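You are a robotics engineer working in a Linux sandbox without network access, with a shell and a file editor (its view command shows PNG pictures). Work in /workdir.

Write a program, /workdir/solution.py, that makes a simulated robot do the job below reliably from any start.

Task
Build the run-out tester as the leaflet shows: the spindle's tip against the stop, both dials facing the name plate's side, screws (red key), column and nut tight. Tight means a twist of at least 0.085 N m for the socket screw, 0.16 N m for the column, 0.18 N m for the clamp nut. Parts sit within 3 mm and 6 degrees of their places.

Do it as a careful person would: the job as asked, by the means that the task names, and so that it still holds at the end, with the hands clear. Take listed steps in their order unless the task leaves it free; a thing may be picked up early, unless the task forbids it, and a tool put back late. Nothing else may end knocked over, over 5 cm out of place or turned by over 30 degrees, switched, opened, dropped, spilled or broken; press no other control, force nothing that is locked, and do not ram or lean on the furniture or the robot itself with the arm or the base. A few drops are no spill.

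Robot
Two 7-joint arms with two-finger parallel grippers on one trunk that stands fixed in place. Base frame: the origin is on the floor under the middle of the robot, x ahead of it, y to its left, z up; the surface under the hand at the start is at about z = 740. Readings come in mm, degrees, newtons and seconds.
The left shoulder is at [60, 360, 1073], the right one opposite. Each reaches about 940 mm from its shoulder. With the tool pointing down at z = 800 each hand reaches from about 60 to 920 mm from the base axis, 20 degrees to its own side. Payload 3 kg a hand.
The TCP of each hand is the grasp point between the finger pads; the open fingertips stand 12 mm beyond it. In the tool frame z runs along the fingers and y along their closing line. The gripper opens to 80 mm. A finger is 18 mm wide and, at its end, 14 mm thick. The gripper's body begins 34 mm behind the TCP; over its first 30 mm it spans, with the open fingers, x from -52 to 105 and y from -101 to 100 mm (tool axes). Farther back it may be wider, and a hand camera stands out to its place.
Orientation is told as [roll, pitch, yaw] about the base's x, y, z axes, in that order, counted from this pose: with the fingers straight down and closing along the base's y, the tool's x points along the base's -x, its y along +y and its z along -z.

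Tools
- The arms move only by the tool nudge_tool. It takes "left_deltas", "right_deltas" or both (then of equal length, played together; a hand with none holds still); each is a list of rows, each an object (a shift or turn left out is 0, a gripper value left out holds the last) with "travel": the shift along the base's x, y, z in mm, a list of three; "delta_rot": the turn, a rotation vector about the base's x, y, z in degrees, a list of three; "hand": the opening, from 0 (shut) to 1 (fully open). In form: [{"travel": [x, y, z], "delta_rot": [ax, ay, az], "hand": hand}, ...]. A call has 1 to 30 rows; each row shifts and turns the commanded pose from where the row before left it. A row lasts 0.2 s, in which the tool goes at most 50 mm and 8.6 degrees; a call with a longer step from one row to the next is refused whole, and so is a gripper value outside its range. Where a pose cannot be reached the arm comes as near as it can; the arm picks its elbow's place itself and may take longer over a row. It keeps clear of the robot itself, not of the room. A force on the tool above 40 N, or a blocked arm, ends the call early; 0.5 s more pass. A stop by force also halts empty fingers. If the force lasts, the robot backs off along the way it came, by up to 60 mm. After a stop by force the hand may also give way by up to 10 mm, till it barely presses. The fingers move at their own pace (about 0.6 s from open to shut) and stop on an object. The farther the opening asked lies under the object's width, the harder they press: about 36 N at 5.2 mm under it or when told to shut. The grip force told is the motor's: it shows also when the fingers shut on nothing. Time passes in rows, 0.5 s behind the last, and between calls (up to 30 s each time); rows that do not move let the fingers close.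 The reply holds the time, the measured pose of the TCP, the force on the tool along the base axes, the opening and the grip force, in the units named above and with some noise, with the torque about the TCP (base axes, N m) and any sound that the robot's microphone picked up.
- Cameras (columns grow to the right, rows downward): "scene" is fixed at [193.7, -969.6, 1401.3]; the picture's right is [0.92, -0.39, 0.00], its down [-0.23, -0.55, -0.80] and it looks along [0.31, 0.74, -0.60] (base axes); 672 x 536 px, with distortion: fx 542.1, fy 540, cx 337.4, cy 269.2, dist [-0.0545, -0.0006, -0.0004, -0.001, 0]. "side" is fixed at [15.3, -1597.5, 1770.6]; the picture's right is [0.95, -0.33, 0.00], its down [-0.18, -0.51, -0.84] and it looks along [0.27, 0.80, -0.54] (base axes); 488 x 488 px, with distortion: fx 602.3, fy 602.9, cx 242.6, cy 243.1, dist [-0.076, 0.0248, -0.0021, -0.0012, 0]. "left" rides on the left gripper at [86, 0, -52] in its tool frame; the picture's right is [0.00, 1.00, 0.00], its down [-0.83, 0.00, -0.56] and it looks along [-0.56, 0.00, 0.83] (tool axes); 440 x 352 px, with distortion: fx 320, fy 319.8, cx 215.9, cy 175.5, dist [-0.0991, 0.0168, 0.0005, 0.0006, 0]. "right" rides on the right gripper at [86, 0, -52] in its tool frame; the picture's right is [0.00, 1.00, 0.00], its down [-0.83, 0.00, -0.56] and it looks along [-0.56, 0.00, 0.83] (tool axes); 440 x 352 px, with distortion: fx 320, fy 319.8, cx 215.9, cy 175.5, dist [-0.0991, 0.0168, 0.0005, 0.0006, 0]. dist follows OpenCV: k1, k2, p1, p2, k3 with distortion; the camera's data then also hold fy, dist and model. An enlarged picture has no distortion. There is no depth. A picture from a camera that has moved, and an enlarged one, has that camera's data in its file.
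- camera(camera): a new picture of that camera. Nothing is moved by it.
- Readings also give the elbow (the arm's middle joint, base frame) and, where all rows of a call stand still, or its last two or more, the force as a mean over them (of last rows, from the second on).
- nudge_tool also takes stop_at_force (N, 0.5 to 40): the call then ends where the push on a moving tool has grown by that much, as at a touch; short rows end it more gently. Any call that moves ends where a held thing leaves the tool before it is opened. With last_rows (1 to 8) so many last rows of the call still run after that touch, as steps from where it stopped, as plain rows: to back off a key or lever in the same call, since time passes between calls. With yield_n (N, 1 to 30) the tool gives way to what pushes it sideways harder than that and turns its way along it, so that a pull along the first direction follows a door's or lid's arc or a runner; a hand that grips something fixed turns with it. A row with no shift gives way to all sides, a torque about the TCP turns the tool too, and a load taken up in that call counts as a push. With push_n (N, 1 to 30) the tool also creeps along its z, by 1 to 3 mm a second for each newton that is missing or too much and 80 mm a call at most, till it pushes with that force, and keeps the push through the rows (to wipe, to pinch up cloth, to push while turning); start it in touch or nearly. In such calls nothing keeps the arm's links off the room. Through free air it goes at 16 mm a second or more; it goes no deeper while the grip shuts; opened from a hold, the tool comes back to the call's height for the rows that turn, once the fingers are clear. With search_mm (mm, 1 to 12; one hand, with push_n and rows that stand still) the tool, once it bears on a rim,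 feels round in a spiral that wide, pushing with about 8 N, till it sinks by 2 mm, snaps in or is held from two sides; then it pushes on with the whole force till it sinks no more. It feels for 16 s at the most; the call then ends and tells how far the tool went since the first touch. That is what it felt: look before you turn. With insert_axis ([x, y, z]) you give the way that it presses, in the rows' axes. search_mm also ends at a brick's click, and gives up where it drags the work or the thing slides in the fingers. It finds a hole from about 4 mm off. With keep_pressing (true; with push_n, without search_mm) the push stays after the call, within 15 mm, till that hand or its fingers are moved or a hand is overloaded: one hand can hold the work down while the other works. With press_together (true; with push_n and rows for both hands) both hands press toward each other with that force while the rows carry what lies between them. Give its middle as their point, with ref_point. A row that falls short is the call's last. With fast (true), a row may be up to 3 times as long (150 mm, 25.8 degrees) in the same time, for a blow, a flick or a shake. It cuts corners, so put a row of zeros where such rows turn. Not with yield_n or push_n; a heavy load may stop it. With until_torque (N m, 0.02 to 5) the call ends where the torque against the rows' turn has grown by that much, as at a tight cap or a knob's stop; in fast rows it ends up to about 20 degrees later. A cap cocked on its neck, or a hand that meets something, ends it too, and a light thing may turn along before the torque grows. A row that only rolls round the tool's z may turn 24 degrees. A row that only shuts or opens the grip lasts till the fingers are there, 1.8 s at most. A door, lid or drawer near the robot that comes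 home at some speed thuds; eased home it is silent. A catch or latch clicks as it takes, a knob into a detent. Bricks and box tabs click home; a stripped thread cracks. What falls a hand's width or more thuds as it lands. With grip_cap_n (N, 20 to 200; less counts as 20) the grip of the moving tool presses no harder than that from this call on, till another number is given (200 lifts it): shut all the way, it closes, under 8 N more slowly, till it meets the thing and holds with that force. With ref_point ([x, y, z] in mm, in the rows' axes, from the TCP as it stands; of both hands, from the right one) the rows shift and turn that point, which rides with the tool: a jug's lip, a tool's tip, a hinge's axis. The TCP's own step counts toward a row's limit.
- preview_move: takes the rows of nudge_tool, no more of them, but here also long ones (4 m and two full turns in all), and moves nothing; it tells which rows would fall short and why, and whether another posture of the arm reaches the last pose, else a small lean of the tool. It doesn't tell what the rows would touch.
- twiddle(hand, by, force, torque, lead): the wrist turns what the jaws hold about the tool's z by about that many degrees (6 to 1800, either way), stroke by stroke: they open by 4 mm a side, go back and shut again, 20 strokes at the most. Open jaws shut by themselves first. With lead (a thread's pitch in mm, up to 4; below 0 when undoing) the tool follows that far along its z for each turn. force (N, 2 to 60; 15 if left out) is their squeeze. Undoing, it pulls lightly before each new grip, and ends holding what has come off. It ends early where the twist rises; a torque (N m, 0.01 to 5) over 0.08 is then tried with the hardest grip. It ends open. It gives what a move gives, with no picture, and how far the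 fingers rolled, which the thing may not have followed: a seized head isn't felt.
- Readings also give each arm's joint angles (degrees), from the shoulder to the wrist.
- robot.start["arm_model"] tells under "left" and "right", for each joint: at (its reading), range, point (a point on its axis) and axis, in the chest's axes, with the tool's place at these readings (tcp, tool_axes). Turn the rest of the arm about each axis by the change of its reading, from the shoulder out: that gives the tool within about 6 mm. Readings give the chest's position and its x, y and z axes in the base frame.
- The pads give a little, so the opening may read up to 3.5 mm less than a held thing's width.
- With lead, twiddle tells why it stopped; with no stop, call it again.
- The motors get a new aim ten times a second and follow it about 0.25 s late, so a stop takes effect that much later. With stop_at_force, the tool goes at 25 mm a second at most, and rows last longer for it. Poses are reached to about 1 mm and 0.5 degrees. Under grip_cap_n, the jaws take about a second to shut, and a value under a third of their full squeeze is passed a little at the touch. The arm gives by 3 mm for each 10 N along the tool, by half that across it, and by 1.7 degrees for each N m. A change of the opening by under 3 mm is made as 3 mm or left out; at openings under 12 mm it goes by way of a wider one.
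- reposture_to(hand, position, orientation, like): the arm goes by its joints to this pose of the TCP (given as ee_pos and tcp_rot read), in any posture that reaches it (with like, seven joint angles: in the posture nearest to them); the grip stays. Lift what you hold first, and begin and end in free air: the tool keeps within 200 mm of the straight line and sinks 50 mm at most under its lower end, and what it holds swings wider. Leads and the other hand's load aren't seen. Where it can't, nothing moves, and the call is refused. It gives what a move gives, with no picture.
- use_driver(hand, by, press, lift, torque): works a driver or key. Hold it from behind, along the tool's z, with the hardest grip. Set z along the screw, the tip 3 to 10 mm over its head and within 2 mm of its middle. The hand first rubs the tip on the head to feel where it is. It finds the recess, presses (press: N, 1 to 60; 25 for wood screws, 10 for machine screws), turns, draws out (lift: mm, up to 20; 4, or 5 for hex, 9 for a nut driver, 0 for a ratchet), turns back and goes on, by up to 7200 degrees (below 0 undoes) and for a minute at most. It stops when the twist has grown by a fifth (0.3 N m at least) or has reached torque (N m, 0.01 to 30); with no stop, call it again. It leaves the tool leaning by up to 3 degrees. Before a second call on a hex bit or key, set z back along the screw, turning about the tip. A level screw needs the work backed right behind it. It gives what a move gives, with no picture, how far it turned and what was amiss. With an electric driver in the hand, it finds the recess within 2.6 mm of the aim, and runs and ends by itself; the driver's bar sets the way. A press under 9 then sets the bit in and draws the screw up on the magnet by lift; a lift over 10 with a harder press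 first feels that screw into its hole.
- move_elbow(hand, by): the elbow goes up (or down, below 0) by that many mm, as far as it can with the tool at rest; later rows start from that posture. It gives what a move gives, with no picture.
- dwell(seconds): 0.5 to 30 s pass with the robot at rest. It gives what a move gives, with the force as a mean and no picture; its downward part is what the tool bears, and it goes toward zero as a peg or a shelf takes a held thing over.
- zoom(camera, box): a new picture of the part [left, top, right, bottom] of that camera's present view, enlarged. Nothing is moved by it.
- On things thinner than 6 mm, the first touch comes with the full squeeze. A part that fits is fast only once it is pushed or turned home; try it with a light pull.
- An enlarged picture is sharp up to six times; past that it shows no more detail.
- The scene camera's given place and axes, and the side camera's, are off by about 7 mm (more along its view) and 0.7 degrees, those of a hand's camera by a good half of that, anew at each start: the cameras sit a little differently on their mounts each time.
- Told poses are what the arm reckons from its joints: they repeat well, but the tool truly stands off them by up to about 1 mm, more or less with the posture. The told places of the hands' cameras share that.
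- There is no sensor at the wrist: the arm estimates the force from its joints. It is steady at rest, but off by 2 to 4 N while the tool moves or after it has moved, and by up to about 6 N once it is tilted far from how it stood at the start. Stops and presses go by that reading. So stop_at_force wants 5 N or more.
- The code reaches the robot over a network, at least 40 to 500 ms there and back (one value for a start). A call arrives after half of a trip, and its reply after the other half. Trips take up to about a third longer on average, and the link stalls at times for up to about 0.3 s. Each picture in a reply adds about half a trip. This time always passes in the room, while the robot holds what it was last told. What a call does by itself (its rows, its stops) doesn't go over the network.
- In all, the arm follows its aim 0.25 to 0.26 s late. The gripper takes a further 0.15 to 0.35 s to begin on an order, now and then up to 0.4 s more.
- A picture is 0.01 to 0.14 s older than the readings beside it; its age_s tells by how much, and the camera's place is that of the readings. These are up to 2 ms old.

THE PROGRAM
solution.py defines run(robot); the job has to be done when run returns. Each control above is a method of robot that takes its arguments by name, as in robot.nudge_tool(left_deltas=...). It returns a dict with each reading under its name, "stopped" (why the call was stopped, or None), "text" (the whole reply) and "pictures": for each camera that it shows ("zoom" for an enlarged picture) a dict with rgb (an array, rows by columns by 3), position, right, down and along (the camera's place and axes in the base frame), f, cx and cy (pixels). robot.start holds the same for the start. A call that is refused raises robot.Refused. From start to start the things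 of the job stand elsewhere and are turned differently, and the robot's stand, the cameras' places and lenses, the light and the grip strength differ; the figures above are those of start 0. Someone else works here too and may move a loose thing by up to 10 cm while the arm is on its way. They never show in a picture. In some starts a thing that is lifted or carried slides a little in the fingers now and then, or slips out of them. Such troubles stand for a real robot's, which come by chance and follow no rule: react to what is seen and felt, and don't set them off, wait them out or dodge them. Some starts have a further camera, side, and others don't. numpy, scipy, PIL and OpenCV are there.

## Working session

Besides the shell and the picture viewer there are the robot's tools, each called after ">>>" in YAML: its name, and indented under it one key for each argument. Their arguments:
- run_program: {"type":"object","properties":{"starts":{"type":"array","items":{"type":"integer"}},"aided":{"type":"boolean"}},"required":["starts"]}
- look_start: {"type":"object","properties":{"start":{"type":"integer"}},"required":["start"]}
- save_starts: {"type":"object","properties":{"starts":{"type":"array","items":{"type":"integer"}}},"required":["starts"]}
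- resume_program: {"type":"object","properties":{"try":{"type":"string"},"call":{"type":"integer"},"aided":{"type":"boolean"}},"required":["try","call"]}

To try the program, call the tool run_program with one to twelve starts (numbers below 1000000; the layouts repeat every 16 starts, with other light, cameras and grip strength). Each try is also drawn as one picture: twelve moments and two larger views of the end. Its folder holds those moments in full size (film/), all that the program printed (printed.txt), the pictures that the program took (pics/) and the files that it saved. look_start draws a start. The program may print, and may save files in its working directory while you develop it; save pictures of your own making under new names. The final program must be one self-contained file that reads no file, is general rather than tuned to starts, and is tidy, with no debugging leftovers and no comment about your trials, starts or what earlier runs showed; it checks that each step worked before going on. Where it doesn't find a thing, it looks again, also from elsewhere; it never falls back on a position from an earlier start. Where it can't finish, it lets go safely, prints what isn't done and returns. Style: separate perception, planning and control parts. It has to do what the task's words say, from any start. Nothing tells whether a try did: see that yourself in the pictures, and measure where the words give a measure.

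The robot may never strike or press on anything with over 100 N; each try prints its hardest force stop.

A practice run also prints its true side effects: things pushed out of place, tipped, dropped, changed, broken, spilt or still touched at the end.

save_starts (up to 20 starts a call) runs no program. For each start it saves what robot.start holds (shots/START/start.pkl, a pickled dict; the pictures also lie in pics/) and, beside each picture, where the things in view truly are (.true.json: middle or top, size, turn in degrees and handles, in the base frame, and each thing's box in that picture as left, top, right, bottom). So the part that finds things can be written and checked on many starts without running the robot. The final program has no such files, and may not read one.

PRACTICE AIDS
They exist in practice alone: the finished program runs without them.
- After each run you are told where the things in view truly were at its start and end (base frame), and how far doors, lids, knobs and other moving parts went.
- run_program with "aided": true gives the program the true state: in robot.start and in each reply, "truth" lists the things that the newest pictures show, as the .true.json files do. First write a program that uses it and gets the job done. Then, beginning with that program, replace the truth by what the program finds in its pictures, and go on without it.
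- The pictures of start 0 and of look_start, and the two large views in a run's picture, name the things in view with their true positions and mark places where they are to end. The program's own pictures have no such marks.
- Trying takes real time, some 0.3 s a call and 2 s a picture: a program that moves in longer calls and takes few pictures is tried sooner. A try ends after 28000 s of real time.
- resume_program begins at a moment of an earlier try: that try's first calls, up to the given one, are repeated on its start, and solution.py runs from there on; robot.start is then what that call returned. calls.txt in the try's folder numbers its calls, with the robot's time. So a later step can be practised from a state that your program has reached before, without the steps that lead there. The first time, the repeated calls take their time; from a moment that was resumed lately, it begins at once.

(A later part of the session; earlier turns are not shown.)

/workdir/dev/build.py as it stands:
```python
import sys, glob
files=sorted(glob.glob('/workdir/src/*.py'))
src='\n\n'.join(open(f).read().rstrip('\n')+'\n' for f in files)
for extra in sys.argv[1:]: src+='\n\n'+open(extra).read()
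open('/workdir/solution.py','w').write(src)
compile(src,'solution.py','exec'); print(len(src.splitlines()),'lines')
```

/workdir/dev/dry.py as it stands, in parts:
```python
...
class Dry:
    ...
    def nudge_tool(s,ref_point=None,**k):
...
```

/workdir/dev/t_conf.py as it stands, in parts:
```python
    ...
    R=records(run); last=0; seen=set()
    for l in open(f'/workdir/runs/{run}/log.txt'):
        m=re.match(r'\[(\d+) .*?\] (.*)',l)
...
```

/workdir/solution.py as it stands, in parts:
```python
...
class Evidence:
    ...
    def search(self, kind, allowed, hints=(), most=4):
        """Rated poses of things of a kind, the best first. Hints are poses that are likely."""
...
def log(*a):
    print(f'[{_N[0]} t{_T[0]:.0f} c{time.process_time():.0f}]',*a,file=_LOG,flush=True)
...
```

```bash
cd /workdir && for r in runs/026_*; do echo $r $(stat -c %y $r/solution.py | cut -c12-19) $(ls -t $r/state_* | head -1 | xargs stat -c %y | cut -c12-19) $(stat -c %y $r/log.txt | cut -c12-19) $(ls $r/pics | wc -l) $(tail -1 $r/log.txt | cut -c1-60); done; ls -l --time-style=full-iso runs/026_start6/state_* | awk '{print $7,$9}' | sort | cut -c1-8,19- | head -40 | tr '\n' ' '
cat > dev/lg.py <<'E'
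"""lg.py run [from [to]] [pattern]: a compact log"""
import sys,re,glob
run=sys.argv[1]; nums=[int(a) for a in sys.argv[2:] if a.isdigit()]; pat=[a for a in sys.argv[2:] if not a.isdigit()]
a,b=(nums+[0,10**6][len(nums):])
for l in open(glob.glob(f'/workdir/runs/{run}/log.txt')[0]):
    l=re.sub(r'stops so far: \d+, the hardest at \d+ N( \| )?','',l.rstrip()); m=re.match(r'\[(\d+) t(\d+) c\d+\] *',l)
    if m:
        if not a<=int(m[1])<=b: continue
        l=f'{m[1]} '+l[m.end():]
    if re.search(r"(\{\}|\{'stop_at_force': [\d.]+\}) F .*:: $",l) and max(abs(float(x)) for x in re.search(r'F \[(.*?)\]',l)[1].split(','))<7: continue
    l=re.sub(r"'hand'.*'torque': [\d.]+|, 'insert_axis': \[0, 0, -1\]|nudge_tool |\(left hand\)|\(right hand\)|stop_at_|socket ",'',l); l=re.sub(r' +',' ',l)
    if not pat or re.search(pat[0],l): print(l[:int(pat[1][1:]) if pat[1:] else 170])
E
python dev/lg.py 026_start6 396 900 | grep -v "stroke 10.*False\|refit\|in_hand\|sight\|gripped"
```

```text
runs/026_start0 13:07:49 13:31:35 13:41:01 112 [171 t291 c60] end MB 465 grip 35.8 base [393.9, -118.1, 762
runs/026_start12 13:07:49 15:38:19 16:06:38 580 [910 t3687 c90] end MB 527 grip 29.2 base [449.6, 22.7, 761.
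runs/026_start2 13:07:51 15:23:09 15:35:23 1782 [2003 t3668 c463] end MB 465 grip 31.0 base [448.2, 20.7, 76
runs/026_start4 13:07:51 15:34:49 16:02:43 590 [921 t3608 c80] end MB 464 grip 35.5 base [450.8, 72.7, 761.
runs/026_start6 13:08:12 14:26:00 14:26:40 428 [892 t1847 c172] end MB 493 grip 41.4 base [560.8, -5.8, 761
13:08:12 runs/026_start6/state_0.pkl 13:10:43 runs/026_start6/state_37.pkl 13:12:48 runs/026_start6/state_66.pkl 13:14:32 runs/026_start6/state_96.pkl 13:16:34 runs/026_start6/state_137.pkl 13:17:56 runs/026_start6/state_163.pkl 13:18:50 runs/026_start6/state_175.pkl 13:21:50 runs/026_start6/state_222.pkl 13:33:36 runs/026_start6/state_283.pkl 13:46:44 runs/026_start6/state_341.pkl 13:47:21 runs/026_start6/state_354.pkl 13:48:16 runs/026_start6/state_380.pkl 13:49:14 runs/026_start6/state_406.pkl 13:50:05 runs/026_start6/state_432.pkl 13:50:29 runs/026_start6/state_441.pkl 13:53:00 runs/026_start6/state_486.pkl 13:58:53 runs/026_start6/state_568.pkl 14:00:19 runs/026_start6/state_594.pkl 14:01:19 runs/026_start6/state_620.pkl 14:02:24 runs/026_start6/state_649.pkl 14:04:18 runs/026_start6/state_674.pkl 14:05:56 runs/026_start6/state_691.pkl 14:08:13 runs/026_start6/state_722.pkl 14:20:06 runs/026_start6/state_820.pkl 14:23:01 runs/026_start6/state_848.pkl 14:24:07 runs/026_start6/state_861.pkl 14:24:35 runs/026_start6/state_867.pkl 14:25:03 runs/026_start6/state_873.pkl 14:25:31 runs/026_start6/state_879.pkl 14:26:00 runs/026_start6/state_885.pkl 402 lowered [ 1.2 -0.1 -0.5] [ 0. 0.1 -0. ] F [ 2.5 0.1 -0.2]
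406 shows end stop True 0.67 rate 0.96
406 ===== put spindle
410 confirm spindle True 0.82 None [624.8, 334.0, 768.8] z[0.11, -0.99, 0.02] yaw6
410 plan spindle 1.2 l w12 o24 lean1 c0.0 G[3.0, 0.0, 127.0] | l w12 o24 lean0 c0.0 G[3.0, 0.0, 127.0]
428 lowered [0.6 0.5 0.1] [ 0.1 0.1 -0.1] F [-0.8 -0.5 2.6]
432 shows spindle True 0.59 rate 0.19
432 ===== finish spindle
432 pusher left [82.5, -22.0, 35.7] z[0.0, 0.0, -1.0] yaw-0
441 ===== put column
446 confirm column True 1.00 None [562.5, -435.4, 761.6] z[-0.54, -0.83, -0.08] yaw152
446 plan column 8.2 r w18 o30 lean16 c0.8 G[10.0, 0.0, 48.0] | l w18 o30 lean0 c0.0 G[0.0, 0.0, 74.0] | HO lean52 [420. -90. 860.]
481 l 6 {'force': 8.0} F [-1.1, -0.9, -0.8] Tz -0.09 w 17.3 z 842.7 yaw -70 :: stopped in row 6 : FORCE;
481 lowered [0.2 0. 0.6] [-0.2 -0.1 0. ] F [-1.1 -0.9 -0.8]
486 shows column True 0.64 rate 0.26
486 ===== finish column
486 strokes right 105.0
492 height 6.43 0.49
519 stroke 10 0.16 79 True Tz 0.04 0.06 F [1.0, -0.0, 0.0] w 17.3
523 stroke 20 0.26 105 False Tz 0.03 0.06 F [-0.0, 0.0, 0.0] w 17.5
527 stroke 20 0.26 105 False Tz 0.02 0.04 F [-0.0, 1.0, -0.0] w 17.3
531 stroke 3 0.18 40 False Tz 0.0 0.02 F [2.0, 2.0, -1.0] w 17.3
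551 stroke 10 0.16 77 True Tz -0.08 0.06 F [-0.0, 0.0, -0.0] w 17.3
555 stroke 20 0.26 30 True Tz 0.02 0.04 F [-1.0, 2.0, -1.0] w 17.3
559 stroke 20 0.26 8 True Tz -0.02 0.1 F [1.0, 1.0, -1.0] w 17.5
563 stroke 3 0.18 1 True Tz -0.16 0.04 F [1.0, 0.0, -0.0] w 17.3
568 height 1.1 0.47
568 ===== put sleeve
572 confirm sleeve True 0.86 None [485.2, -407.9, 775.0] z[-0.0, -0.0, 1.0] yaw105
572 plan sleeve 0.8 r w28 o40 lean0 c0.0 G[0.0, 0.0, 51.0] | r w28 o40 lean0 c0.0 G[0.0, 0.0, 51.0]
586 offset [-0.77 -0.66 -0. ]
590 lowered [0.4 0.9 0.3] [-0.3 -0. 0.1] F [0.5 0.2 2.1]
594 shows sleeve True 0.65 rate 0.31
594 ===== put gauge arm
598 confirm gauge arm True 1.33 None [424.8, -262.5, 766.0] z[-0.0, 0.0, 1.0] yaw179
598 plan gauge arm 1.9 r w32 o44 lean0 c0.5 G[0.0, 0.0, 12.0] | r w32 o44 lean0 c0.0 G[0.0, 0.0, 12.0]
613 offset [-0.96 -0.55 0. ]
616 lowered [0.1 0.4 0.8] [-0.2 0. 0.4] F [-0.8 0. 2. ]
620 shows gauge arm True 0.30 rate 0.04
620 ===== put washer
626 confirm washer True 1.44 None [369.7, -133.9, 744.0] z[-0.0, -0.0, 1.0] yaw-43
626 plan washer 1.4 r w28 o40 lean0 c0.3 G[0.0, 0.0, -4.0] | r w28 o40 lean0 c0.1 G[0.0, 0.0, -4.0]
642 offset [-0.17 0.46 0. ]
645 lowered [ 0.6 -0.1 0.8] [-0.1 0.2 -0. ] F [ 0.9 -0.1 3.1]
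649 shows washer True 0.78 rate -0.22
649 ===== put clamp nut
653 confirm clamp nut True 0.84 None [387.6, -387.6, 760.0] z[-0.0, -0.0, 1.0] yaw-153
653 plan clamp nut 1.4 r w32 o44 lean0 c1.4 G[0.0, 0.0, 16.0] | r w32 o44 lean0 c0.0 G[0.0, 0.0, 16.0]
668 offset [0.67 1.46 0. ]
671 r 6 {'force': 8.0} F [0.1, 0.0, 1.7] Tz 0.02 w 30.8 z 870.6 yaw 80 :: stopped in row 5 : FORCE;
672 r 3 {'push_n': 12, 'search_mm': 4} F [-0.1, -0.7, 1.6] Tz 0.14 w 30.8 z 866.6 yaw 80 :: the right tool went since the first touch: [-0.7, -1.2, -3.9] | stopped in row
673 r 3 {'push_n': 12, 'search_mm': 4} F [1.0, 0.1, 1.7] Tz 0.04 w 30.8 z 866.5 yaw 80 :: the right tool went since the first touch: [0.0, -0.1, -0.1] | stopped in row 3 
674 ! lower the clamp nut did not go in
674 ! put the clamp nut did not go in
674 ===== put clamp nut
678 offset [-0.45 -0.47 -0. ]
681 r 5 {'force': 8.0} F [-0.2, -0.1, 0.8] Tz 0.18 w 30.8 z 866.7 yaw 65 :: stopped in row 5 : FORCE;
682 r 3 {'push_n': 12, 'search_mm': 4} F [0.7, -0.3, 1.5] Tz 0.04 w 30.6 z 866.7 yaw 64 :: the right tool went since the first touch: [0.1, 0.1, 0.1] | stopped in row 3 :
683 ! lower the clamp nut did not go in
683 ! put the clamp nut did not go in
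691 ===== put clamp nut
697 confirm clamp nut True 0.94 None [610.7, 136.9, 750.0] z[-0.0, -0.0, 1.0] yaw-128
697 plan clamp nut 0.0 l w32 o44 lean0 c0.0 G[0.0, 0.0, 16.0] | l w32 o44 lean1 c0.0 G[0.0, 0.0, 16.0]
713 offset [-0.13 0.42 0. ]
716 l 6 {'force': 8.0} F [-1.1, 0.2, -1.0] Tz -0.01 w 30.4 z 872.9 yaw -100 :: stopped in row 6 : FORCE;
717 l 3 {'push_n': 12, 'search_mm': 4} F [-2.8, 1.4, 1.4] Tz -0.02 w 30.4 z 868.1 yaw -100 :: the left tool went since the first touch: [-0.2, 1.2, -4.5] | stopped in row
717 lowered [-0. 1.1 1.1] [ 0. 0.3 -0.1] F [-2.8 1.4 1.4]
722 shows clamp nut True 0.73 rate 0.12
722 ===== finish clamp nut
722 strokes right 120.0
728 height 8.01 0.65
787 stroke 10 0.18 21 True Tz 0.04 0.04 F [1.0, -0.0, -1.0] w 30.8
791 stroke 4 0.29 120 False Tz 0.15 0.15 F [-4.0, -1.0, 1.0] w 31.3
795 stroke 4 0.29 120 False Tz 0.04 0.04 F [-4.0, -0.0, 0.0] w 31.3
799 stroke 3 0.2 40 False Tz -0.08 0.08 F [0.0, 0.0, -1.0] w 31.1
803 stroke 10 0.18 101 True Tz 0.07 0.08 F [1.0, -0.0, -1.0] w 30.6
807 stroke 4 0.29 118 True Tz -0.09 0.07 F [1.0, 1.0, -1.0] w 30.4
811 stroke 4 0.29 3 True Tz -0.11 0.06 F [1.0, 0.0, -0.0] w 30.3
815 stroke 3 0.2 1 True Tz -0.11 -0.04 F [-0.0, 1.0, -1.0] w 30.4
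820 height 1.13 0.61
820 ===== put dial
824 confirm dial True 0.87 None [358.1, -258.0, 759.7] z[0.93, 0.23, 0.28] yaw107
824 plan dial 5.5 r w41 o53 lean40 c0.9 G[2.0, 3.0, 5.0] | r w41 o53 lean39 c3.0 G[2.0, 3.0, 5.0]
840 offset [ 3.11 1.13 -0. ]
843 r 23 {'force': 8.0} F [0.0, 1.8, -1.4] Tz 0.14 w 40.6 z 888.4 yaw 110 :: stopped in row 15 : FORCE;
844 r 3 {'push_n': 12, 'search_mm': 4} F [0.2, 0.3, -1.7] Tz 0.06 w 40.5 z 866.2 yaw 111 :: the right tool went since the first touch: [0.8, -0.3, -0.5] | stopped in row 
844 lowered [ 1.2 -0.6 -0.4] [ 1.1 -0.9 0.5] F [ 0.2 0.3 -1.7]
848 shows dial True 0.61 rate 0.39
848 ===== put dial
861 confirm dial True 0.52 None [685.8, -302.3, 755.6] z[-0.08, -0.97, 0.22] yaw102
861 plan dial None
861 aside dial None
861 ! put no grasp of the dial was found
861 ===== put dial
867 confirm dial True 0.55 None [685.8, -302.3, 755.6] z[-0.08, -0.97, 0.22] yaw102
867 plan dial None
867 aside dial None
867 ! put no grasp of the dial was found
867 ===== put dial
873 confirm dial True 0.49 None [685.8, -302.4, 755.6] z[-0.07, -0.97, 0.22] yaw102
873 plan dial None
873 aside dial None
873 ! put no grasp of the dial was found
873 ===== put dial
879 confirm dial True 0.50 None [685.8, -302.3, 755.6] z[-0.07, -0.97, 0.22] yaw102
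879 plan dial None
879 aside dial None
879 ! put no grasp of the dial was found
879 ===== put dial
885 confirm dial True 0.50 None [685.9, -302.6, 755.6] z[-0.07, -0.97, 0.22] yaw103
885 plan dial None
885 aside dial None
885 ! put no grasp of the dial was found
885 ===== put dial
891 confirm dial True 0.50 None [686.0, -302.7, 755.6] z[-0.07, -0.97, 0.22] yaw102
891 plan dial None
891 aside dial None
891 ! put no grasp of the dial was found
892 end MB 493 grip 41.4 base [560.8, -5.8, 761.4] z[0.0, -0.01, 1.0] yaw-175
```

```bash
cd /workdir && python dev/lg.py 026_start12 90 290 | grep -v "refit\|sight\|gripped\|confirm" | head -60; echo; python dev/lg.py 026_start4 90 420 | grep -v "refit\|sight\|gripped\|confirm" | head -75
```

```text
93 shows vee block True 0.81 rate 0.34
93 ===== put screw
97 plan screw 6.0 l w10 o22 lean52 c1.9 G[8.0, 0.0, 23.0] | l w10 o22 lean30 c2.4 G[8.0, 0.0, 23.0]
104 l 6 {'force': 10.0} F [0.9, 0.1, 7.2] Tz -0.12 w 22.1 z 764.9 yaw 100 ::
105 l 1 {} F [0.4, -0.1, 7.9] Tz -0.07 w 8.6 z 764.9 yaw 100 ::
107 in_hand 0.56 [0.1, 0.1, 0.1] [-0.1 0.4 0. ]
113 in_hand 0.48 [3.9, -0.1, -2.8] [ 0.6 6.6 -0. ]
117 in_hand 0.88 [-0.2, 0.0, -0.2] [-0. -0. 0.]
120 l 8 {'force': 8.0} F [-0.5, -2.4, 4.2] Tz -0.08 w 8.6 z 790.5 yaw -102 :: stopped in row 4 : FORCE;
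121 l 3 {'push_n': 12, 'search_mm': 4} F [3.3, -6.1, 10.6] Tz -0.14 w 8.5 z 788.0 yaw -102 :: the left tool went since the first touch: [-7.8, -5.5, -2.5]
122 l 3 {'push_n': 12, 'search_mm': 4} F [-1.2, -2.0, 1.4] Tz -0.09 w 8.5 z 782.5 yaw -103 :: the left tool went since the first touch: [-4.6, 0.0, -5.3] | stopped in row
122 lowered [-12.9 -6.6 1.3] [-0.1 -0.3 -1. ] F [-1.2 -2. 1.4]
126 shows screw True 0.00 rate 0.00
126 ===== put screw
132 plan screw 10.8 l w10 o17 lean22 c1.9 G[8.0, 0.0, 25.0] | l w10 o22 lean60 c6.5 G[8.0, 0.0, 25.0]
141 in_hand 0.81 [-0.0, 0.1, -1.1] [-0.2 1.5 0. ]
147 in_hand 0.59 [0.3, -0.0, -0.4] [-0. -0.1 -0. ]
150 l 8 {'force': 8.0} F [1.0, -4.1, 3.1] Tz 0.28 w 8.6 z 783.1 yaw -116 :: stopped in row 8 : FORCE;
151 l 3 {'push_n': 12, 'search_mm': 4} F [2.5, -4.2, 2.4] Tz 0.23 w 8.6 z 782.9 yaw -115 :: the left tool went since the first touch: [-0.3, 0.1, -0.3] | stopped in row 3
152 l 5 {} F [2.0, -3.2, -0.9] Tz 0.32 w 0.0 z 799.5 yaw -115 :: stopped in row 5 : the held thing left the tool;
152 ! lower the screw did not go in
152 ! put the screw did not go in
159 find_again vee board [452.0, 300.6, 749.9] z[-0.0, -0.0, 1.0] yaw-87
166 find_again gauge board [445.5, -280.1, 749.9] z[-0.01, 0.0, 1.0] yaw-91
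166 ===== put screw
172 plan screw 0.7 r w10 o22 lean0 c0.4 G[0.0, 0.0, 22.0] | r w10 o22 lean0 c0.1 G[0.0, 0.0, 22.0]
181 in_hand 0.53 [1.5, 0.0, 7.7] [-0.2 -2.7 -0. ]
185 in_hand 0.57 [-0.3, -0.0, 0.0] [ 0. -0.2 -0. ]
188 r 8 {'force': 8.0} F [0.6, 1.1, 0.3] Tz -0.05 w 7.7 z 799.5 yaw 78 :: stopped in row 3 : FORCE;
189 r 3 {'push_n': 12, 'search_mm': 4} F [-0.7, 0.1, 0.6] Tz 0.06 w 7.7 z 791.7 yaw 79 :: the right tool went since the first touch: [-2.8, 1.0, -7.7] | stopped in row 3 
190 r 3 {'push_n': 12, 'search_mm': 4} F [1.3, 0.4, 0.9] Tz 0.12 w 7.8 z 787.3 yaw 76 :: the right tool went since the first touch: [0.8, -3.9, -4.5] | stopped in row 3 :
190 lowered [-1.7 -2. 1.5] [ 0.7 -1.2 -1.8] F [1.3 0.4 0.9]
194 shows screw True 0.65 rate 0.01
194 ===== finish screw
199 plan key 1.6 l w15 o27 lean0 c1.6 G[0.0, 0.0, 108.0] | l w15 o27 lean0 c0.0 G[0.0, 0.0, 108.0]
208 in_hand 0.63 [0.6, 0.0, 0.6] [-0.4 -0.6 -0.1]
214 in_hand 0.65 [1.0, -0.0, -0.9] [ 0.4 -0. 0.1]
217 use_driver l 0 {} F [0.2, -1.7, -1.3] Tz 0.02 w 14.4 z 880.0 yaw 92 :: turned: 81.0
220 height 7.66 0.18
226 in_hand 0.57 [-0.6, -0.0, 0.3] [-0.1 1.2 -0.2]
229 use_driver l 0 {} F [-2.2, -1.7, 0.7] Tz 0.01 w 14.4 z 855.2 yaw -23 :: turned: 0.0 | stopped: the bit has found no recess
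232 height 3.17 0.14
238 in_hand 0.68 [0.3, 0.1, -0.5] [ 0.2 -0.2 0.1]
241 use_driver l 0 {} F [0.4, -2.6, 1.1] Tz 0.08 w 14.4 z 855.4 yaw 47 :: turned: 0.0 | stopped: the bit has found no recess
244 height 3.52 0.17
250 in_hand 0.71 [0.5, -0.0, -0.5] [-0.7 -0.1 -0.1]
253 use_driver l 0 {} F [0.0, -2.8, 2.1] Tz 0.04 w 14.4 z 874.3 yaw -47 :: turned: 0.0 | stopped: the bit has found no recess
256 height 4.68 0.17
260 in_hand 0.66 [0.0, 0.1, -0.2] [0.7 0.1 0.2]
263 use_driver l 0 {} F [-0.5, -2.6, 0.7] Tz 0.03 w 14.4 z 855.3 yaw 22 :: turned: 0.0 | stopped: the bit has found no recess
266 height 0.0 0.15
272 in_hand 0.71 [0.3, 0.0, -0.1] [0. 0.8 0. ]
275 use_driver l 0 {} F [0.1, -2.3, -1.3] Tz -0.05 w 14.4 z 861.3 yaw 93 :: turned: 563.0 | stopped: it turns freely and follows no thread
278 height 8.85 0.22
284 in_hand 0.59 [0.2, -0.2, 0.5] [ 0.2 -0.5 -0.1]
287 use_driver l 0 {} F [-2.3, -3.8, 0.5] Tz 0.02 w 14.4 z 873.9 yaw -155 :: turned: 0.0 | stopped: the bit has found no recess
290 height 4.46 0.18

92 l 5 {'force': 6.0} F [-0.2, 1.8, 1.1] Tz 0.06 w 30.0 z 789.4 yaw 7 :: stopped in row 5 : FORCE;
93 l 20 {'push_n': 9} F [-1.2, 4.3, 9.8] Tz 0.11 w 30.0 z 784.1 yaw 8 ::
93 lowered [ 0.6 -0. 0.1] [0.1 0.1 0.1] F [-1.2 4.3 9.8]
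97 shows vee block True 0.57 rate 0.47
97 ===== put screw
102 plan screw 8.1 l w6 o18 lean8 c0.8 G[10.0, 0.0, 3.0] | r w10 o22 lean0 c0.0 G[0.0, 0.0, 28.0] | HO lean52 [540. -90. 860.]
112 in_hand 0.63 [-0.5, 0.0, -0.3] [-0. -1.2 0. ]
117 in_hand 0.66 [0.3, 0.0, 0.4] [-0. -0.1 0. ]
128 in_hand 0.69 [0.2, -0.0, -0.4] [-0.1 0.4 0. ]
133 in_hand 0.52 [-0.0, -0.0, 0.2] [-0.1 0.5 0. ]
136 r 7 {'force': 8.0} F [0.5, -0.9, 2.6] Tz -0.08 w 8.6 z 785.0 yaw 99 :: stopped in row 7 : FORCE;
136 lowered [ 0.1 -0.1 1.1] [ 0.1 0.3 -0. ] F [ 0.5 -0.9 2.6]
140 shows screw True 0.63 rate 0.37
140 ===== put screw
145 plan screw None
145 aside screw 5.6 l w21 o33 lean0 c0.0 G[10.0, -7.0, 16.0] | l w21 o33 lean5 c0.3 G[10.0, -7.0, 16.0]
164 plan screw 6.6 l w10 o22 lean37 c1.1 G[8.0, 0.0, 21.0] | l w10 o22 lean45 c3.8 G[8.0, 0.0, 21.0]
170 l 6 {'force': 10.0} F [-3.0, 3.4, 5.9] Tz 0.1 w 22.0 z 765.1 yaw -84 ::
173 in_hand 0.74 [1.3, -0.0, -1.5] [ 0.1 -4.3 0. ]
179 in_hand 0.67 [0.6, 0.1, -0.3] [-0. 1.4 0. ]
182 l 7 {'force': 8.0} F [0.8, 0.2, 0.5] Tz 0.07 w 8.6 z 781.8 yaw -82 :: stopped in row 7 : FORCE;
183 l 3 {'push_n': 12, 'search_mm': 4} F [1.4, -0.1, 0.3] Tz 0.07 w 8.6 z 782.0 yaw -81 :: the left tool went since the first touch: [-1.7, 0.8, 0.2] | stopped in row 3 :
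184 ! lower the screw did not go in
184 ! put the screw did not go in
186 ! travel a pose is out of reach
186 ! find_again a pose is out of reach
192 find_again gauge board [487.7, -247.5, 749.8] z[-0.0, 0.0, 1.0] yaw-93
192 ===== put screw
194 REFUSED reposture_to was refused: it found no way there; nothing moved
194 ! travel reposture_to was refused: it found no way there; nothing moved
194 ! put reposture_to was refused: it found no way there; nothing moved
194 ! travel a pose is out of reach
194 ! find_again a pose is out of reach
194 ===== put screw
199 in_hand 0.71 [0.6, 0.0, -0.2] [ 0. -0.4 0. ]
202 l 7 {'force': 8.0} F [0.5, -0.9, 1.6] Tz 0.13 w 8.6 z 781.6 yaw -82 :: stopped in row 6 : FORCE;
203 l 3 {'push_n': 12, 'search_mm': 4} F [0.5, -0.6, -0.2] Tz 0.06 w 8.5 z 780.6 yaw -84 :: the left tool went since the first touch: [1.8, -2.3, -1.1] | stopped in row 3
204 l 3 {'push_n': 12, 'search_mm': 4} F [1.5, 0.2, -0.1] Tz 0.13 w 8.5 z 779.9 yaw -81 :: the left tool went since the first touch: [-2.3, -1.2, -0.4] | stopped in row 3
205 ! lower the screw did not go in
205 ! put the screw did not go in
207 REFUSED reposture_to was refused: it found no way there; nothing moved
207 ! travel reposture_to was refused: it found no way there; nothing moved
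207 ! find_again reposture_to was refused: it found no way there; nothing moved
207 ===== put screw
211 in_hand 0.58 [-2.9, -0.0, 1.5] [ 0.1 -4.8 -0. ]
215 in_hand 0.59 [-0.1, -0.0, 0.2] [ 0. -0.2 -0. ]
218 l 7 {'force': 8.0} F [0.3, -0.4, 1.0] Tz 0.0 w 8.5 z 787.4 yaw -82 :: stopped in row 5 : FORCE;
219 l 3 {'push_n': 12, 'search_mm': 4} F [0.9, -0.1, 0.6] Tz 0.11 w 8.3 z 781.3 yaw -81 :: the left tool went since the first touch: [-0.4, -3.2, -5.8] | stopped in row 3
220 l 3 {'push_n': 12, 'search_mm': 4} F [-0.7, -0.1, 1.7] Tz -0.02 w 8.5 z 776.1 yaw -81 :: the left tool went since the first touch: [1.7, -3.8, -5.0] | stopped in row 
220 lowered [ 1.4 -7.3 -2.5] [2.1 0.2 1. ] F [-0.7 -0.1 1.7]
224 shows screw True 0.30 rate -0.50
224 ===== finish screw
228 plan key 2.2 l w15 o27 lean5 c2.2 G[0.0, 0.0, 108.0] | l w15 o27 lean0 c0.0 G[0.0, 0.0, 108.0]
237 in_hand 0.58 [-0.3, 0.1, -0.1] [-1.4 -1.4 -0.3]
243 in_hand 0.60 [0.3, -0.1, -0.1] [ 0. 0.4 -0.1]
246 use_driver l 0 {} F [-0.4, 1.2, -0.5] Tz -0.28 w 14.6 z 886.8 yaw 102 :: turned: 594.0
249 height 4.35 0.54
255 in_hand 0.58 [0.2, 0.1, 0.1] [-0.1 0.5 0.1]
258 use_driver l 0 {} F [-1.0, 0.1, -1.1] Tz -0.06 w 14.6 z 886.1 yaw 100 :: turned: 555.0
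261 height 2.14 0.53
267 in_hand 0.59 [-0.0, -0.0, -0.0] [-0. 0.1 0.1]
270 use_driver l 0 {} F [-0.4, 0.1, -1.8] Tz -0.15 w 14.6 z 885.5 yaw 97 :: turned: 291.0
273 height 1.47 0.59
279 in_hand 0.61 [-0.2, -0.1, 0.3] [ 0.1 0. -0.1]
282 use_driver l 0 {} F [-0.5, 0.0, 1.2] Tz -0.07 w 14.6 z 876.0 yaw -61 :: turned: 199.0 | stopped: the twist has grown
285 height 1.02 0.52
285 ===== finish screw
291 in_hand 0.57 [-0.1, 0.2, 0.4] [-0.2 0.5 0.1]
294 use_driver l 0 {} F [-0.2, 0.2, -1.0] Tz 0.0 w 14.6 z 880.6 yaw 120 :: turned: 626.0
297 height 3.45 0.20
303 in_hand 0.61 [-0.1, -0.2, -0.1] [ 0.1 -0.3 -0.2]
306 use_driver l 0 {} F [0.1, 0.5, -1.3] Tz 0.08 w 14.6 z 870.9 yaw -114 :: turned: 0.0 | stopped: the bit has slid off the head
309 height 3.29 0.18
315 in_hand 0.59 [-0.2, 0.0, 0.0] [-0.1 -0.4 0. ]
318 use_driver l 0 {} F [-0.2, -0.6, -1.1] Tz -0.16 w 14.6 z 867.9 yaw -78 :: turned: 0.0 | stopped: the bit has slid off the head
```

```bash
cd /workdir && python dev/lg.py 026_start2 90 330 | grep -v "refit\|sight\|gripped\|confirm.*False\|find_again" | head -50; echo; python dev/lg.py 026_start0 90 420 | grep -v "refit\|gripped\|find_again" | head -45; python dev/rv.py 026_start12:107:107:socket:0 026_start12:113:113:socket:0 026_start12:117:117:socket:0 026_start12:147:147:socket:1 026_start4:179:179:socket:1 026_start4:199:199:socket:1
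```

```text
97 in_hand 0.64 [0.0, -0.0, -0.5] [ 0.2 -0.2 -0. ]
103 in_hand 0.53 [-0.2, 0.2, -0.1] [-0.1 -0. 0.1]
107 l 5 {'force': 6.0} F [1.1, -0.2, 1.1] Tz 0.09 w 14.0 z 784.1 yaw -142 :: stopped in row 5 : FORCE;
108 l 19 {'push_n': 9} F [-2.5, -0.5, 7.8] Tz 0.27 w 14.0 z 779.1 yaw -143 ::
108 lowered [-0.5 -0.2 0.5] [-0. -0.5 -0. ] F [-2.5 -0.5 7.8]
112 shows vee block True 0.65 rate 0.51
112 ===== put screw
116 confirm screw True 0.97 None [473.8, 383.5, 754.1] z[0.66, -0.74, 0.13] yaw67
116 plan screw 9.9 l w6 o10 lean8 c1.9 G[8.0, 0.0, 5.0] | r w10 o22 lean1 c0.0 G[0.0, 0.0, 30.0] | HO lean52 [ 420. -180. 860.]
124 l 1 {} F [0.7, 0.0, 7.1] Tz 0.1 w 3.2 z 763.5 yaw -48 ::
126 in_hand 0.53 [-0.3, 0.0, -0.4] [-0. -1.1 -0. ]
131 in_hand 0.54 [0.0, 0.0, -0.0] [-0. -0.4 -0. ]
143 in_hand 0.72 [0.2, -0.0, 0.1] [ 0. -0.9 -0. ]
148 in_hand 0.45 [0.0, 0.1, -0.3] [-0.1 0.7 0. ]
151 r 7 {'force': 8.0} F [1.9, 2.5, 1.2] Tz 0.32 w 7.6 z 788.6 yaw -143 :: stopped in row 7 : FORCE;
152 r 3 {'push_n': 12, 'search_mm': 4} F [1.6, 1.3, 1.8] Tz 0.23 w 7.6 z 788.4 yaw -143 :: the right tool went since the first touch: [-0.2, -0.1, -0.2] | stopped in row 
153 ! lower the screw did not go in
153 ! put the screw did not go in
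167 ===== put screw
174 in_hand 0.48 [0.4, -0.0, -0.6] [ 0. 2.1 -0. ]
177 r 7 {'force': 8.0} F [1.2, 1.4, 1.2] Tz 0.16 w 7.6 z 798.5 yaw -143 :: stopped in row 4 : FORCE;
178 r 3 {'push_n': 12, 'search_mm': 4} F [-0.7, 1.8, 0.1] Tz 0.19 w 7.6 z 788.7 yaw -143 :: the right tool went since the first touch: [-0.1, 0.3, -9.6] | stopped in row 
179 r 3 {'push_n': 12, 'search_mm': 4} F [0.9, 0.9, 1.8] Tz 0.29 w 7.6 z 787.8 yaw -143 :: the right tool went since the first touch: [-0.3, -0.5, -0.2] | stopped in row 
179 lowered [0.1 0.1 1.1] [ 0.2 -0.5 0. ] F [0.9 0.9 1.8]
183 shows screw True 0.64 rate 0.32
183 ===== put screw
194 confirm screw True 0.64 None [445.0, 431.8, 754.1] z[0.96, -0.26, 0.13] yaw107
194 plan screw None
194 aside screw 4.4 l w10 o22 lean0 c0.1 G[8.0, -6.0, 23.0] | l w10 o22 lean1 c0.1 G[8.0, -6.0, 23.0]
216 confirm screw True 0.79 None [624.5, 305.7, 744.2] z[0.71, -0.69, 0.13] yaw94
216 plan screw 6.4 l w10 o22 lean37 c0.8 G[8.0, 0.0, 21.0] | l w10 o22 lean45 c3.9 G[8.0, 0.0, 21.0]
225 in_hand 0.62 [0.7, 0.1, 0.0] [-0.1 -0.1 0. ]
231 in_hand 0.53 [0.8, 0.2, -0.3] [-0.1 0.3 0. ]
234 l 7 {'force': 8.0} F [1.8, -1.8, -0.7] Tz -0.27 w 8.6 z 789.9 yaw -143 :: stopped in row 4 : FORCE;
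235 l 3 {'push_n': 12, 'search_mm': 4} F [1.1, -2.4, -0.2] Tz -0.16 w 8.6 z 781.9 yaw -143 :: the left tool went since the first touch: [3.1, 2.6, -7.8] | stopped in row 
236 l 3 {'push_n': 12, 'search_mm': 4} F [0.0, -3.3, 0.1] Tz -0.23 w 8.6 z 782.0 yaw -145 :: the left tool went since the first touch: [-1.7, 1.3, 0.1] | stopped in row 3
237 ! lower the screw did not go in
237 ! put the screw did not go in
237 ===== put screw
243 in_hand 0.46 [-0.0, 0.4, -0.2] [-0.3 0.2 0.1]
246 l 7 {'force': 8.0} F [1.5, -2.4, -2.0] Tz -0.09 w 8.6 z 789.7 yaw -172 :: stopped in row 5 : FORCE;
247 l 3 {'push_n': 12, 'search_mm': 4} F [0.4, -2.0, 0.1] Tz -0.06 w 8.3 z 782.0 yaw -169 :: the left tool went since the first touch: [5.3, 4.0, -7.8] | stopped in row 3
248 l 3 {'push_n': 12, 'search_mm': 4} F [-4.3, -1.1, 14.3] Tz 0.01 w 8.3 z 777.0 yaw -168 :: the left tool went since the first touch: [9.7, -6.5, -4.9] | 
248 lowered [15.1 -2.5 -2.9] [-0.3 1.5 4.8] F [-4.3 -1.1 14.3]
252 shows screw False 0.19 rate -0.29
252 ! put the screw does not sit in its place
252 ===== put screw

90 l 19 {'push_n': 9} F [-4.3, 3.5, 7.6] Tz 0.12 w 14.1 z 779.5 yaw 0 ::
90 lowered [ 0.2 -0. 0.6] [-0. -0.4 -0.2] F [-4.3 3.5 7.6]
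94 shows vee block True 0.61 rate 0.71
94 ===== put screw
99 confirm screw True 1.02 None [381.8, 200.4, 754.2] z[-0.98, 0.16, 0.13] yaw-59
99 plan screw 7.5 l w6 o18 lean8 c0.3 G[10.0, 0.0, 3.0] | r w10 o22 lean0 c0.0 G[0.0, 0.0, 27.0] | HO lean52 [540. 0. 860.]
103 sight 1.12 [ 0.4 -0.4 -0.4] 1.1
108 in_hand 0.05 [2.2, -0.0, 2.9] [ 0. -0.6 -0. ]
113 in_hand 0.38 [0.7, 0.0, 0.6] [-0. 0.5 0. ]
116 sight 0.35 [-1.7 -0.2 -0.9] 0.7
124 in_hand 0.71 [-0.9, -0.1, -1.8] [-0. 0.3 -0. ]
129 in_hand 0.45 [-0.0, 0.1, -0.2] [-0.2 0.3 -0. ]
132 r 7 {'force': 8.0} F [-2.9, 0.6, 2.4] Tz 0.08 w 8.5 z 782.3 yaw 180 :: stopped in row 7 : FORCE;
132 lowered [ 0.1 -0. 1.2] [ 0.1 0.1 -0. ] F [-2.9 0.6 2.4]
136 shows screw False 0.18 rate -0.52
136 ! put the screw does not sit in its place
150 ===== put screw
155 confirm screw True 0.99 None [374.7, 236.1, 754.2] z[0.98, 0.17, 0.13] yaw-130
155 plan screw 8.8 l w6 o18 lean7 c0.9 G[9.0, 0.0, 5.0] | r w10 o22 lean15 c0.4 G[2.0, 0.0, 29.0] | HO lean52 [540. 0. 860.]
160 sight 1.17 [ 0. -0.4 -0.6] 1.0
165 in_hand 0.13 [4.4, -0.0, -0.1] [ 0. 3.9 -0. ]
170 in_hand 0.32 [0.5, 0.0, 0.2] [-0.1 2.5 0. ]
170 ! put the screw has slid in the fingers
170 ===== put screw
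170 pass_on None
170 ! put no place was found for the screw
170 ===== put screw
170 pass_on None
170 ! put no place was found for the screw
170 ===== put screw
170 pass_on None
170 ! put no place was found for the screw
170 ===== put screw
170 pass_on None
170 ! put no place was found for the screw
171 REFUSED reposture_to was refused: it found no way there; nothing moved
171 ! travel reposture_to was refused: it found no way there; nothing moved
171 end MB 465 grip 35.8 base [393.9, -118.1, 762.3] z[0.0, -0.0, 1.0] yaw90
```

View /tmp/m.png

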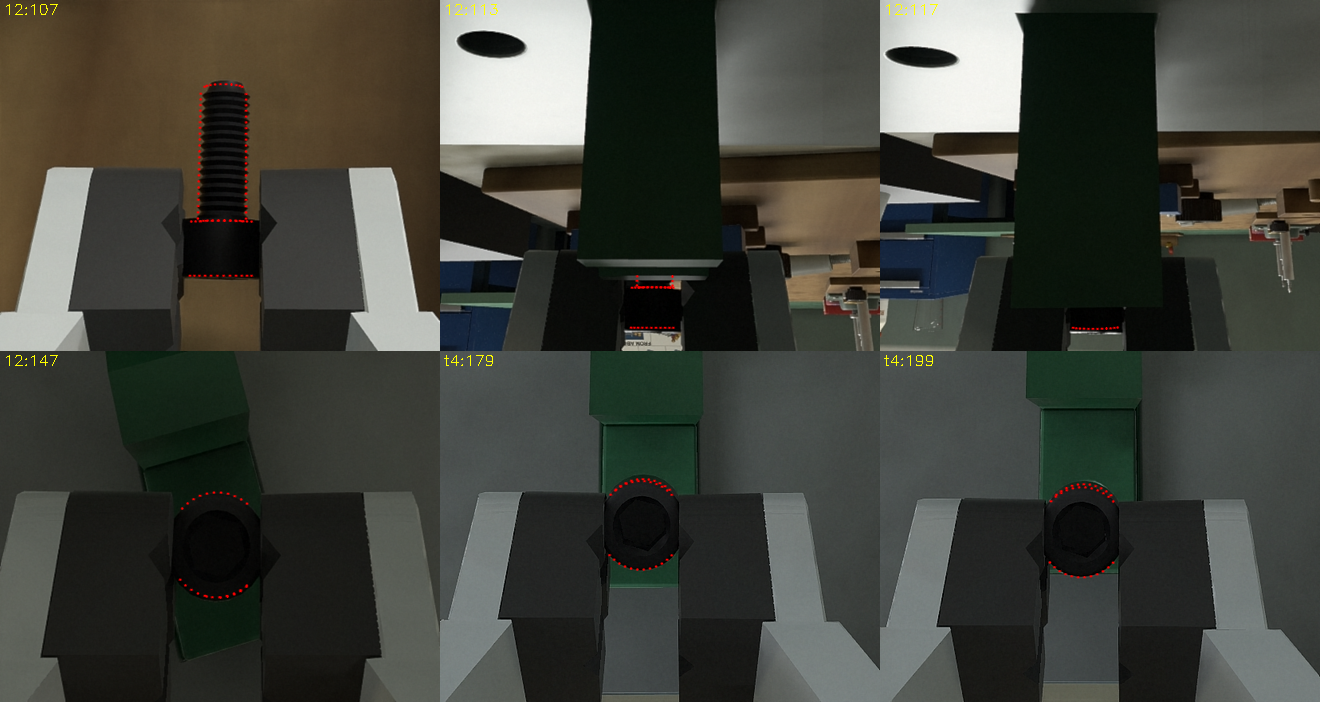

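```bash
cd /workdir && python dev/rv.py 026_start0:108:108:socket:0 026_start0:113:113:socket:0 026_start0:129:129:socket:0 026_start0:136:136:socket:0 026_start0:165:165:socket:1 026_start2:148:148:socket:0
```

```text
(no output)
```

View /tmp/m.png

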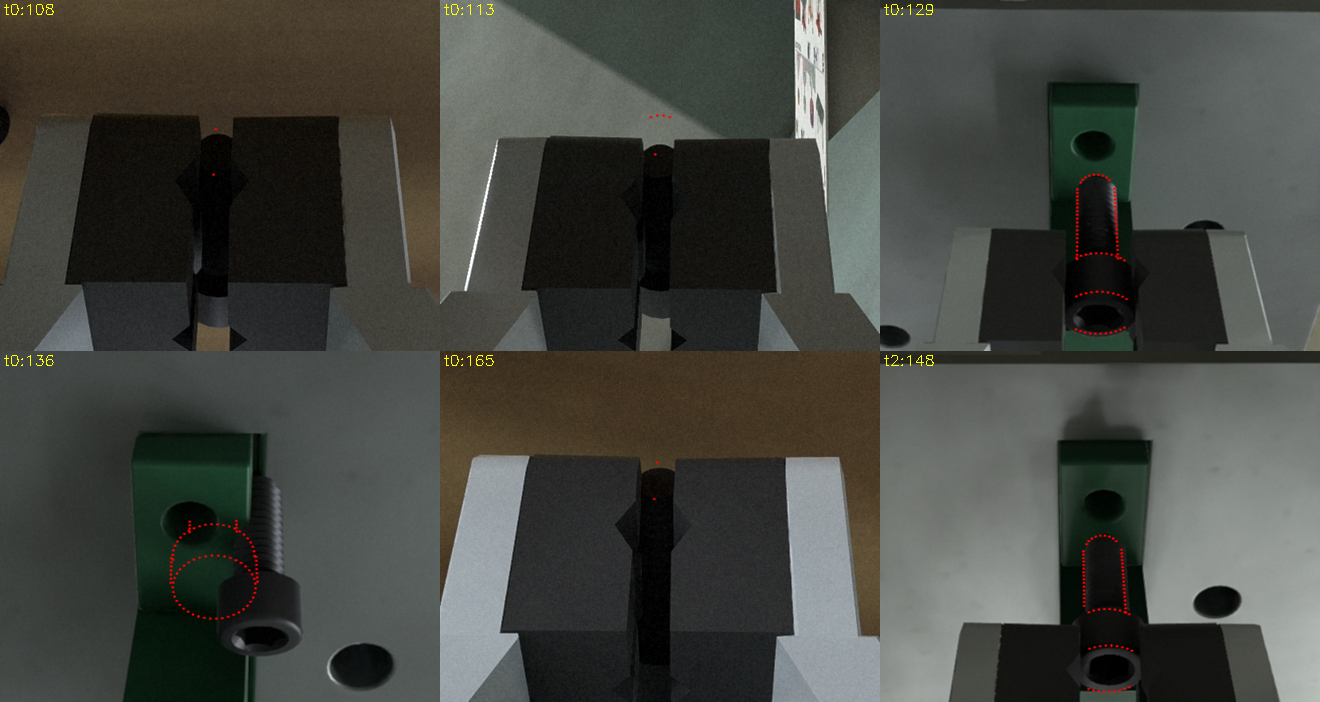

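```bash
cd /workdir && sed -n 128,138p runs/026_start0/calls.txt; cat > /tmp/x.py <<'E'
def run(robot):
    def tr(tag):
        r=robot.zoom(camera='right',box=[150,130,290,242]); t=r['truth']; t=t['things'] if isinstance(t,dict) else t
        print(tag,[(x['name'][:4],x['centre'],x['yaw'],x['tilt']) for x in t if x['name'][:6] in('socket','tester')],r['right_ee_pos'],r['right_contact_force'],r['right_grip_width'])
        cv2.imwrite(f'{tag}.png',r['pictures']['zoom']['rgb'][:,:,::-1])
    tr('a')
    robot.nudge_tool(right_deltas=[dict(hand=22/80)]); tr('b')
    robot.nudge_tool(right_deltas=[dict(travel=[0,0,5])]*3); tr('c')
    robot.nudge_tool(right_deltas=[dict(travel=[0,0,15])]*2); tr('d')
E
python dev/build.py /tmp/x.py
```

```text
128 216.4 s camera
129 216.7 s zoom
130 217.8 s nudge_tool
131 218.7 s nudge_tool
132 220.7 s nudge_tool
133 222.0 s nudge_tool
134 223.5 s nudge_tool
135 224.5 s nudge_tool
136 224.7 s zoom
137 227.6 s reposture_to
138 231.2 s reposture_to
2959 lines
```

>>> resume_program:
  try: "026_start0"
  call: 132
  aided: true

```text
start 0: the program crashed; ended at 221 s after 1 calls; force stops 0; side effects: vee screw is still touched; picture: runs/027_start0/film.png
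truly, at the start (base frame, mm): tester base middle [395.0, -119.0, 751.0], turned 90.0 degrees; vee block middle [475.0, 267.0, 767.0], turned -101.0 degrees; vee block middle [272.0, 173.0, 767.0], turned 28.0 degrees; end stop middle [441.0, 128.0, 782.0], turned -95.0 degrees; guide rod middle [436.0, 68.0, 800.0], turned -95.0 degrees; test spindle middle [528.0, 146.0, 770.0], turned 172.0 degrees; height sleeve middle [442.0, -300.0, 775.0], turned 127.0 degrees; gauge arm middle [325.0, -364.0, 766.0], turned -179.0 degrees; thrust washer middle [258.0, -363.0, 752.0], turned 160.0 degrees; dial indicator middle [480.0, -353.0, 759.0], turned 11.0 degrees; dial indicator middle [413.0, -548.0, 759.0], turned -137.0 degrees; socket screw middle [375.0, 236.0, 754.0], turned 131.0 degrees; socket screw middle [382.0, 200.0, 754.0], turned 50.0 degrees; column middle [363.0, -467.0, 762.0], turned 143.0 degrees; clamp nut middle [296.0, -497.0, 760.0], turned 92.0 degrees; run-out tester leaflet middle [775.0, -421.0, 873.0], turned -81.0 degrees
truly, at the end (base frame, mm): tester base middle [395.0, -119.0, 751.0], turned 90.0 degrees; vee block middle [429.0, -81.0, 774.0], turned 90.0 degrees; vee block middle [428.0, -169.0, 774.0], turned 90.0 degrees; end stop middle [441.0, 128.0, 782.0], turned -95.0 degrees; guide rod middle [436.0, 68.0, 800.0], turned -95.0 degrees; test spindle middle [528.0, 146.0, 770.0], turned 175.0 degrees; height sleeve middle [442.0, -300.0, 775.0], turned 127.0 degrees; gauge arm middle [325.0, -364.0, 766.0], turned -179.0 degrees; thrust washer middle [258.0, -363.0, 752.0], turned 160.0 degrees; dial indicator middle [480.0, -353.0, 759.0], turned 11.0 degrees; dial indicator middle [413.0, -548.0, 759.0], turned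 -137.0 degrees; socket screw middle [446.0, -168.0, 769.0], turned 164.0 degrees; column middle [363.0, -467.0, 762.0], turned 143.0 degrees; clamp nut middle [296.0, -497.0, 760.0], turned 92.0 degrees; gauge board middle [418.0, -417.0, 768.0], turned -89.0 degrees; navy work t-shirt middle [692.0, -47.0, 784.0], its own corners (two of the hem, then the upper outer ends) [[598.0, -56.0, 743.0], [702.0, -29.0, 742.0], [611.0, -176.0, 752.0], [623.0, 12.0, 741.0]], the middle of its top edge [802.0, -80.0, 745.0], 12% lying open
Traceback (most recent call last):
  File "solution.py", line 2956, in run
    tr('a')
    ~~^^^^^
  File "solution.py", line 2954, in tr
    print(tag,[(x['name'][:4],x['centre'],x['yaw'],x['tilt']) for x in t if x['name'][:6] in('socket','tester')],r['right_ee_pos'],r['right_contact_force'],r['right_grip_width'])
                                                                                                                 ~^^^^^^^^^^^^^^^^
KeyError: 'right_ee_pos'
```

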